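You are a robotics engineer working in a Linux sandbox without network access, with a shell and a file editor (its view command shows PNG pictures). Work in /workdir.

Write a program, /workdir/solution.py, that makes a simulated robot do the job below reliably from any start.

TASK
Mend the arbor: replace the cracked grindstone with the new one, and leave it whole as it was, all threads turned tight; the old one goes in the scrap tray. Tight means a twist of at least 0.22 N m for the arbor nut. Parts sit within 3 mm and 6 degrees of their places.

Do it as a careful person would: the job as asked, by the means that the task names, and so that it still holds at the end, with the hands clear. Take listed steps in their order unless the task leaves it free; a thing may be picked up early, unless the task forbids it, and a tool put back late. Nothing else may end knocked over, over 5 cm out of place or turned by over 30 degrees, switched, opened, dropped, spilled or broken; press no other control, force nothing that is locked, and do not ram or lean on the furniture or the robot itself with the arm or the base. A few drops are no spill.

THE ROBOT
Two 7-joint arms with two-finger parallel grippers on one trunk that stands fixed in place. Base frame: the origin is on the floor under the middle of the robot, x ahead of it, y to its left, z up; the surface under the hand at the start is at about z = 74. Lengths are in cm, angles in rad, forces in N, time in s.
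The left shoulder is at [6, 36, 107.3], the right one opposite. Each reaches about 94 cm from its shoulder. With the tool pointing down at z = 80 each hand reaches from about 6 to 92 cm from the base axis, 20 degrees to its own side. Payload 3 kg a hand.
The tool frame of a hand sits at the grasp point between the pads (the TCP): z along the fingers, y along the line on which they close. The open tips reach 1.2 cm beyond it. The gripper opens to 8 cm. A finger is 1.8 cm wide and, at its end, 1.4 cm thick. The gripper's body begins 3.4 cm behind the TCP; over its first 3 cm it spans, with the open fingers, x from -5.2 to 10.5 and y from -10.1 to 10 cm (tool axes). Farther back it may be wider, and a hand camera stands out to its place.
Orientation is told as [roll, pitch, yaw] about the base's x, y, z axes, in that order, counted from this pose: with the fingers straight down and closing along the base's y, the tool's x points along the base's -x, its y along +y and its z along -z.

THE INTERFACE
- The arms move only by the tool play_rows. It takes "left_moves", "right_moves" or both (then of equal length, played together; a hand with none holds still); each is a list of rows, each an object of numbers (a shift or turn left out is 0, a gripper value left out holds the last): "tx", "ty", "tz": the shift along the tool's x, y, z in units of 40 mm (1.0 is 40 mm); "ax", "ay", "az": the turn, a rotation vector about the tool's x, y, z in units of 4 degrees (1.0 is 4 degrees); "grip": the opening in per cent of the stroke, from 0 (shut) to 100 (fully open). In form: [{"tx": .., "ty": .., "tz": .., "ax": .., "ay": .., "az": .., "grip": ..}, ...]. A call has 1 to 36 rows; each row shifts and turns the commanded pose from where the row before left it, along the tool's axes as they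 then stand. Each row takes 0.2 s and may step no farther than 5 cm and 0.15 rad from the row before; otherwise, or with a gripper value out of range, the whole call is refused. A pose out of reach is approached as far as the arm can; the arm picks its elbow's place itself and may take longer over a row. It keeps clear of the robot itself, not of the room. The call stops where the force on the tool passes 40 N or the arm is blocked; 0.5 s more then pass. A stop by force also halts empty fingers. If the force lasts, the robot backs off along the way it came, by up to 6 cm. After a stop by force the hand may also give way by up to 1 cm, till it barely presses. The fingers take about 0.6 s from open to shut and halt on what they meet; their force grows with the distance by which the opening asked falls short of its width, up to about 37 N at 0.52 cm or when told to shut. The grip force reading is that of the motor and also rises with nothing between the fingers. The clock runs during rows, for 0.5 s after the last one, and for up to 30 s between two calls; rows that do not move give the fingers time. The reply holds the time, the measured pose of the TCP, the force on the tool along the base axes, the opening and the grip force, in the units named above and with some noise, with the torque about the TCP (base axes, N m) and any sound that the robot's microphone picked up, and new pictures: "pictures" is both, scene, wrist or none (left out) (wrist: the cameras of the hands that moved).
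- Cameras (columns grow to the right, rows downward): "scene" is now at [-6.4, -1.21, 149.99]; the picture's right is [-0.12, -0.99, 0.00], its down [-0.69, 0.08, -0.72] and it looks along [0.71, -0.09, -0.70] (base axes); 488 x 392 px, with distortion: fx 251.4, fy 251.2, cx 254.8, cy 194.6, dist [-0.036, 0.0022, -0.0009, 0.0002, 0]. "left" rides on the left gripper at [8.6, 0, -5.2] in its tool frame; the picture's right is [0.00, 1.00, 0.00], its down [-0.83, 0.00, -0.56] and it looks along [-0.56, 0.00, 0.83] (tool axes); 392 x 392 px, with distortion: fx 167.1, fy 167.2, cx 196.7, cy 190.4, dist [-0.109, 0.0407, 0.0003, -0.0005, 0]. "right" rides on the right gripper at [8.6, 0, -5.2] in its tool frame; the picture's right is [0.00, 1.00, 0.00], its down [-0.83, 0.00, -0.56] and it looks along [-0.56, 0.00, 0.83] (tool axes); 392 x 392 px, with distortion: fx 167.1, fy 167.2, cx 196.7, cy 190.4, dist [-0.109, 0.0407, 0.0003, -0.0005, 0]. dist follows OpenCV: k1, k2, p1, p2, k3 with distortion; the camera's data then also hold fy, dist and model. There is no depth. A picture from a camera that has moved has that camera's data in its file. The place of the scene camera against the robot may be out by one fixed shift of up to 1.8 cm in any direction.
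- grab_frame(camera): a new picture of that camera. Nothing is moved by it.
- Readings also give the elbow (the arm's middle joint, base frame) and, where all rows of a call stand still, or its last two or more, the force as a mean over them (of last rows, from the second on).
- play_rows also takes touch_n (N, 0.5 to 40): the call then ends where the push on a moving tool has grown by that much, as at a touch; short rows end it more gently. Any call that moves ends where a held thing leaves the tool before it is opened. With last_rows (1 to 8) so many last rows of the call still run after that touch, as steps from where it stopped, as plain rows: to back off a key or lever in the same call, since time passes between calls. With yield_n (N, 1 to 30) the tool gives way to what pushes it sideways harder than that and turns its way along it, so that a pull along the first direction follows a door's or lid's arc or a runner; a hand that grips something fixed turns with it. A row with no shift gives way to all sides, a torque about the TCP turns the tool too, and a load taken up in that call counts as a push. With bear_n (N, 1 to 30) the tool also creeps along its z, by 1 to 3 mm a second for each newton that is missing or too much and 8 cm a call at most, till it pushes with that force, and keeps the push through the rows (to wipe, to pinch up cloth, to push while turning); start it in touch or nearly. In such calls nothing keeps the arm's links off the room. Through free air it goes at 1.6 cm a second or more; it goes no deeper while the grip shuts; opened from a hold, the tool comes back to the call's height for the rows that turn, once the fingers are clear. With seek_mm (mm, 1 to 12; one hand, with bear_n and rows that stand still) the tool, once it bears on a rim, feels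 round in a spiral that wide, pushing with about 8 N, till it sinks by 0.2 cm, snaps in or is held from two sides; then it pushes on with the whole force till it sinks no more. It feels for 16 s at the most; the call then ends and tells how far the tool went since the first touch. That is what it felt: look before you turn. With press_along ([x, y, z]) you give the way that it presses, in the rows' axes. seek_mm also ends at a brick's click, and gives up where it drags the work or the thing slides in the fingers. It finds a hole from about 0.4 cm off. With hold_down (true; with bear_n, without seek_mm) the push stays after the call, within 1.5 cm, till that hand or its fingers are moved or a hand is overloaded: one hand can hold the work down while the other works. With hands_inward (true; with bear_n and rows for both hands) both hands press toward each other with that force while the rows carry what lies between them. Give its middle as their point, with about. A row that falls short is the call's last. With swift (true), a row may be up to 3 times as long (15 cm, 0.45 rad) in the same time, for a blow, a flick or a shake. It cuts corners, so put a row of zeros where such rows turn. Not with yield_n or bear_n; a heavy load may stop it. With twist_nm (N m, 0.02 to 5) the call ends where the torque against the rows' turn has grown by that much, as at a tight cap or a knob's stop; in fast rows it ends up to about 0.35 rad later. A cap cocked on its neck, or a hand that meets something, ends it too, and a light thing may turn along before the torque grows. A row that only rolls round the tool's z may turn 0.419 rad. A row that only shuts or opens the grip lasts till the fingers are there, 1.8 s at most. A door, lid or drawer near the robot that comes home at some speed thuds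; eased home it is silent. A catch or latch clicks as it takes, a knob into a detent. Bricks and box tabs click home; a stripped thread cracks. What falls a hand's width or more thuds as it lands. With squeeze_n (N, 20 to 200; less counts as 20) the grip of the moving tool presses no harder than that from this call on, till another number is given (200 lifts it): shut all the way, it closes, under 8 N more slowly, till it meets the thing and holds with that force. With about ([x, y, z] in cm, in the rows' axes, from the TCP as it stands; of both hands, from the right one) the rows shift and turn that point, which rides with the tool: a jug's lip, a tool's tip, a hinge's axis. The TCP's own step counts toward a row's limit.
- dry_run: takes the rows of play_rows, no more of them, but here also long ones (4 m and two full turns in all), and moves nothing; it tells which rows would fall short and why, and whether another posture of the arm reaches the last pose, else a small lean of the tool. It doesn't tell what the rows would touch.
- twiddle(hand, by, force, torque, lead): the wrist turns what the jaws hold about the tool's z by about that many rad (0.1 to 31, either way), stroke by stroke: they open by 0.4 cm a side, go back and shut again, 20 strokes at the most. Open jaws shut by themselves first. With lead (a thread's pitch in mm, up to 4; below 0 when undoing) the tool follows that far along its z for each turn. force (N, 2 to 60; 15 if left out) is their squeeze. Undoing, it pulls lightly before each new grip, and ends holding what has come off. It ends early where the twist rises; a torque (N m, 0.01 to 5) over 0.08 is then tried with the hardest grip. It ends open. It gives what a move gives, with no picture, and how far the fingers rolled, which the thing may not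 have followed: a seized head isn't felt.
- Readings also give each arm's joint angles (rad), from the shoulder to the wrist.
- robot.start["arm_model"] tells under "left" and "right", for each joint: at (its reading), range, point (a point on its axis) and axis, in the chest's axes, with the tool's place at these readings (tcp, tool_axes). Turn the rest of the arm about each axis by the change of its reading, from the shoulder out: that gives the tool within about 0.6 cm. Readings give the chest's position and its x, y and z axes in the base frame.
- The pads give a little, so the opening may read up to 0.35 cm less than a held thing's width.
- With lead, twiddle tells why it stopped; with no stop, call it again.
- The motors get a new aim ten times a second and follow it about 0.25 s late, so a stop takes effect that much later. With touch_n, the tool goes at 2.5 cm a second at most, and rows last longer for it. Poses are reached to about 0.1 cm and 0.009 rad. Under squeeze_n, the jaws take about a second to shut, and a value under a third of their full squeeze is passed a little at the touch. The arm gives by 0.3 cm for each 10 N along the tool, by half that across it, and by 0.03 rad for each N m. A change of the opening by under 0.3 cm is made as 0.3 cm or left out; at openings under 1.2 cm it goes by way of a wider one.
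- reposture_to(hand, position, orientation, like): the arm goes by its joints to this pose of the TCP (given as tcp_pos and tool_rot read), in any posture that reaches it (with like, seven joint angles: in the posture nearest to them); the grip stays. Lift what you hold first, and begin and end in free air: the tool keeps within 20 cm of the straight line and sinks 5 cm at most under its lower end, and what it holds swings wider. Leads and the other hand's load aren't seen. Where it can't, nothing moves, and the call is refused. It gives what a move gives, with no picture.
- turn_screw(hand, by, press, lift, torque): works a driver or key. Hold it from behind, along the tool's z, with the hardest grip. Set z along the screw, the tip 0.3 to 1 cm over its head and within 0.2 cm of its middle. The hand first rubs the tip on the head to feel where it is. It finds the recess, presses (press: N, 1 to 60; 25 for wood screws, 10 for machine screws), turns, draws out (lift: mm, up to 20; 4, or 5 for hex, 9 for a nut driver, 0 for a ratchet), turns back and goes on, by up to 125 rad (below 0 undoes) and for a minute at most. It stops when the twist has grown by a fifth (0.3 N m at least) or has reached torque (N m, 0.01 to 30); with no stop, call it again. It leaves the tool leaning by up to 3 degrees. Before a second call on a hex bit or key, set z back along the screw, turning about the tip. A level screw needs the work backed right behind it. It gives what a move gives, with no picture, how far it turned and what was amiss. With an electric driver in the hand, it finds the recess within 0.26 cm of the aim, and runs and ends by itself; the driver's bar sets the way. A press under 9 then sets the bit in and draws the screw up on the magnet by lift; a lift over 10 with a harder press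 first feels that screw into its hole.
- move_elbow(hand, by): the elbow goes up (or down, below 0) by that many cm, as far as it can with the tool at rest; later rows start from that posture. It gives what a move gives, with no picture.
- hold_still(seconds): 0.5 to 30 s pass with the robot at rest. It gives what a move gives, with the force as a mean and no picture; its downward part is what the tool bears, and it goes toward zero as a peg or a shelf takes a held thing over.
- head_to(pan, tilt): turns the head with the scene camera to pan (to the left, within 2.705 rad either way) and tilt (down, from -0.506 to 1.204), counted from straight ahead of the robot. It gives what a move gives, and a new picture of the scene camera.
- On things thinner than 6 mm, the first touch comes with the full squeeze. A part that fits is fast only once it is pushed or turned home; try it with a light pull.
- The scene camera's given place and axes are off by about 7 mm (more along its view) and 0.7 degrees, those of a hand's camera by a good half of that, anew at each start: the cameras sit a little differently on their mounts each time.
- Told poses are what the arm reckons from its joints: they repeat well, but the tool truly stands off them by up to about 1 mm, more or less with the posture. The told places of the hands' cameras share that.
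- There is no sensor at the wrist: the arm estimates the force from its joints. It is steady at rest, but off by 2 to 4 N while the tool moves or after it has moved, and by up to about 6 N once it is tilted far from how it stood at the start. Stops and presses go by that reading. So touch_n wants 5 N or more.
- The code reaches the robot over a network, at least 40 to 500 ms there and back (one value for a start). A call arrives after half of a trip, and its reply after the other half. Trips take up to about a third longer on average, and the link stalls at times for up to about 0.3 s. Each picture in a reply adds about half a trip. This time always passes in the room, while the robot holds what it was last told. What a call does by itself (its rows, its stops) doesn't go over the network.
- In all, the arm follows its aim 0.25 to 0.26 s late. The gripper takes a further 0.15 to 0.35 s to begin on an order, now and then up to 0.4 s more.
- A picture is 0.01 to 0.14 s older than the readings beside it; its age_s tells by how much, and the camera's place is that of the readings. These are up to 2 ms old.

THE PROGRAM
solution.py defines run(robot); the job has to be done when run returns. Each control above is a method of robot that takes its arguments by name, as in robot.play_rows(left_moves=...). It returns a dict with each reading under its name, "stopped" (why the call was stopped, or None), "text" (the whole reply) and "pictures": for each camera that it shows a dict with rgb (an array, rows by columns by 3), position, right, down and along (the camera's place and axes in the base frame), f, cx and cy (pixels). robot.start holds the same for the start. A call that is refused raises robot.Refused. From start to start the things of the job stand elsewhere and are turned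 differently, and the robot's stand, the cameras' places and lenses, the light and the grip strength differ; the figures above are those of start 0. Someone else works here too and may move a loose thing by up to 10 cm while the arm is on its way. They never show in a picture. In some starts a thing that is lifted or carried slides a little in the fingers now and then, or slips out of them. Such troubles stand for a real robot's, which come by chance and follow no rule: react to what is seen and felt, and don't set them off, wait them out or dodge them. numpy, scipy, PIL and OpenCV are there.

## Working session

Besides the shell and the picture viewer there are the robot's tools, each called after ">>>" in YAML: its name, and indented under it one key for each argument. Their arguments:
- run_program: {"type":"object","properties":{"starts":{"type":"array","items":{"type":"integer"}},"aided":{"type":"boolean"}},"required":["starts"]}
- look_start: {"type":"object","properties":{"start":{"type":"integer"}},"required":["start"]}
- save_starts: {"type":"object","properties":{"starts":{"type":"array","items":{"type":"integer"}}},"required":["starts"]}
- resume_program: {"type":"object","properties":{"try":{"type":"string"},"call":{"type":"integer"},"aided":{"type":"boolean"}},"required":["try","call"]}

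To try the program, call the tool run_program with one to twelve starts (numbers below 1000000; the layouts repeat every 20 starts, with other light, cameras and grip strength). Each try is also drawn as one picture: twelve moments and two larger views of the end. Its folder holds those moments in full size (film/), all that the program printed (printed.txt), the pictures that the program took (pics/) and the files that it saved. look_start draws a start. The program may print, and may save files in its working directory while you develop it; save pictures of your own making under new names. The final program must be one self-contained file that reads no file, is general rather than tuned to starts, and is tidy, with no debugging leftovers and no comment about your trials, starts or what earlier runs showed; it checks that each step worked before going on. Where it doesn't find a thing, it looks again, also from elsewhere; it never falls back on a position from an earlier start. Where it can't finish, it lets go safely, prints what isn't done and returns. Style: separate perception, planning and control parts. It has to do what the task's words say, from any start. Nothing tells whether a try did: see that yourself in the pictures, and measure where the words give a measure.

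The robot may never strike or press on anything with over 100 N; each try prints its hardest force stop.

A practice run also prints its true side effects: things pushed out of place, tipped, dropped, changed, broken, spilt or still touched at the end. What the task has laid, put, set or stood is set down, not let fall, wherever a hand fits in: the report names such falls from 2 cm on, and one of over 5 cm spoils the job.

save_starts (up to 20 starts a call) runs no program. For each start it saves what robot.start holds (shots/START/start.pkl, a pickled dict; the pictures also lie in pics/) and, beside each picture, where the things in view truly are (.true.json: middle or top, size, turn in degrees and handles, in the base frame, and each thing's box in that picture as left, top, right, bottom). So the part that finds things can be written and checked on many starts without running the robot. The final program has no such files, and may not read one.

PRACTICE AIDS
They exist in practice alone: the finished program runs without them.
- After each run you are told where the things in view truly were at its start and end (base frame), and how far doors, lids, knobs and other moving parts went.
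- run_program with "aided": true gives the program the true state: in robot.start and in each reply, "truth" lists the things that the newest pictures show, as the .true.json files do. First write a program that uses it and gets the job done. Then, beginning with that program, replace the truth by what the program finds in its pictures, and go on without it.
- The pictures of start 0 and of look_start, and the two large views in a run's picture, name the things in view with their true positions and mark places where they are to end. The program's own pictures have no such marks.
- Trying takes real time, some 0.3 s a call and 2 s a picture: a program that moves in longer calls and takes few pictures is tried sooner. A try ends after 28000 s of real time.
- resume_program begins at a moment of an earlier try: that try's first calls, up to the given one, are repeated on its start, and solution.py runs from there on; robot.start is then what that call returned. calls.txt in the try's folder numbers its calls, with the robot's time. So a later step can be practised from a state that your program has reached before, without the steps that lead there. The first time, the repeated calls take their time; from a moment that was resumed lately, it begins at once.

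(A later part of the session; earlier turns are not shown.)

```bash
cd /workdir && md5sum solution.py dev/cand_a.py && wc -l solution.py && python3 -m py_compile solution.py && echo compiles && grep -nE "open\(|truth|pickle|imread|np\.load|\.save\(|imwrite" solution.py; sed -n 1,25p solution.py
```

```text
af99d4475c2733a5ef8e0d3fb2ee6b78  solution.py
af99d4475c2733a5ef8e0d3fb2ee6b78  dev/cand_a.py
1199 solution.py
compiles
729:    def open(self, width):
919:                arm.open(opening_for(part))
941:            arm.open(opening_for(part))
946:            arm.open(opening_for(part))
975:        arm.open(stance.opening)
982:            arm.open(stance.opening)
992:        arm.open(stance.opening)
999:            arm.open(stance.opening)
1013:                    arm.open(opening)
1041:        arm.open(2 * part.radius + 1.0)
1101:        arm.open(opening_for(part))
1114:        arm.open(NUT_OPENING)
1121:            arm.open(NUT_OPENING)
1145:        arm.open(NUT_OPENING)
1184:                    arm.open(arm.gap + 1.2)
"""Replace the cracked grindstone on the arbor with the new one.

The right hand unscrews the nut, parks nut, sleeve and flange on the bench, lays the cracked stone in the
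scrap tray, stacks the new stone, flange and sleeve on the shaft and turns the nut tight. The left hand helps
where the tray is out of the right hand's reach. Lengths are in cm, angles in rad, places in the base frame.
"""
from contextlib import suppress
from dataclasses import dataclass
from functools import partial
from itertools import chain, islice, product

import cv2
import numpy as np
from scipy import ndimage, optimize
from scipy.spatial.transform import Rotation


# ======================================================================================================
# The things of the job
# ======================================================================================================

@dataclass(frozen=True)
class Part:
    """A ring that sits on the arbor's shaft."""
    name: str
```

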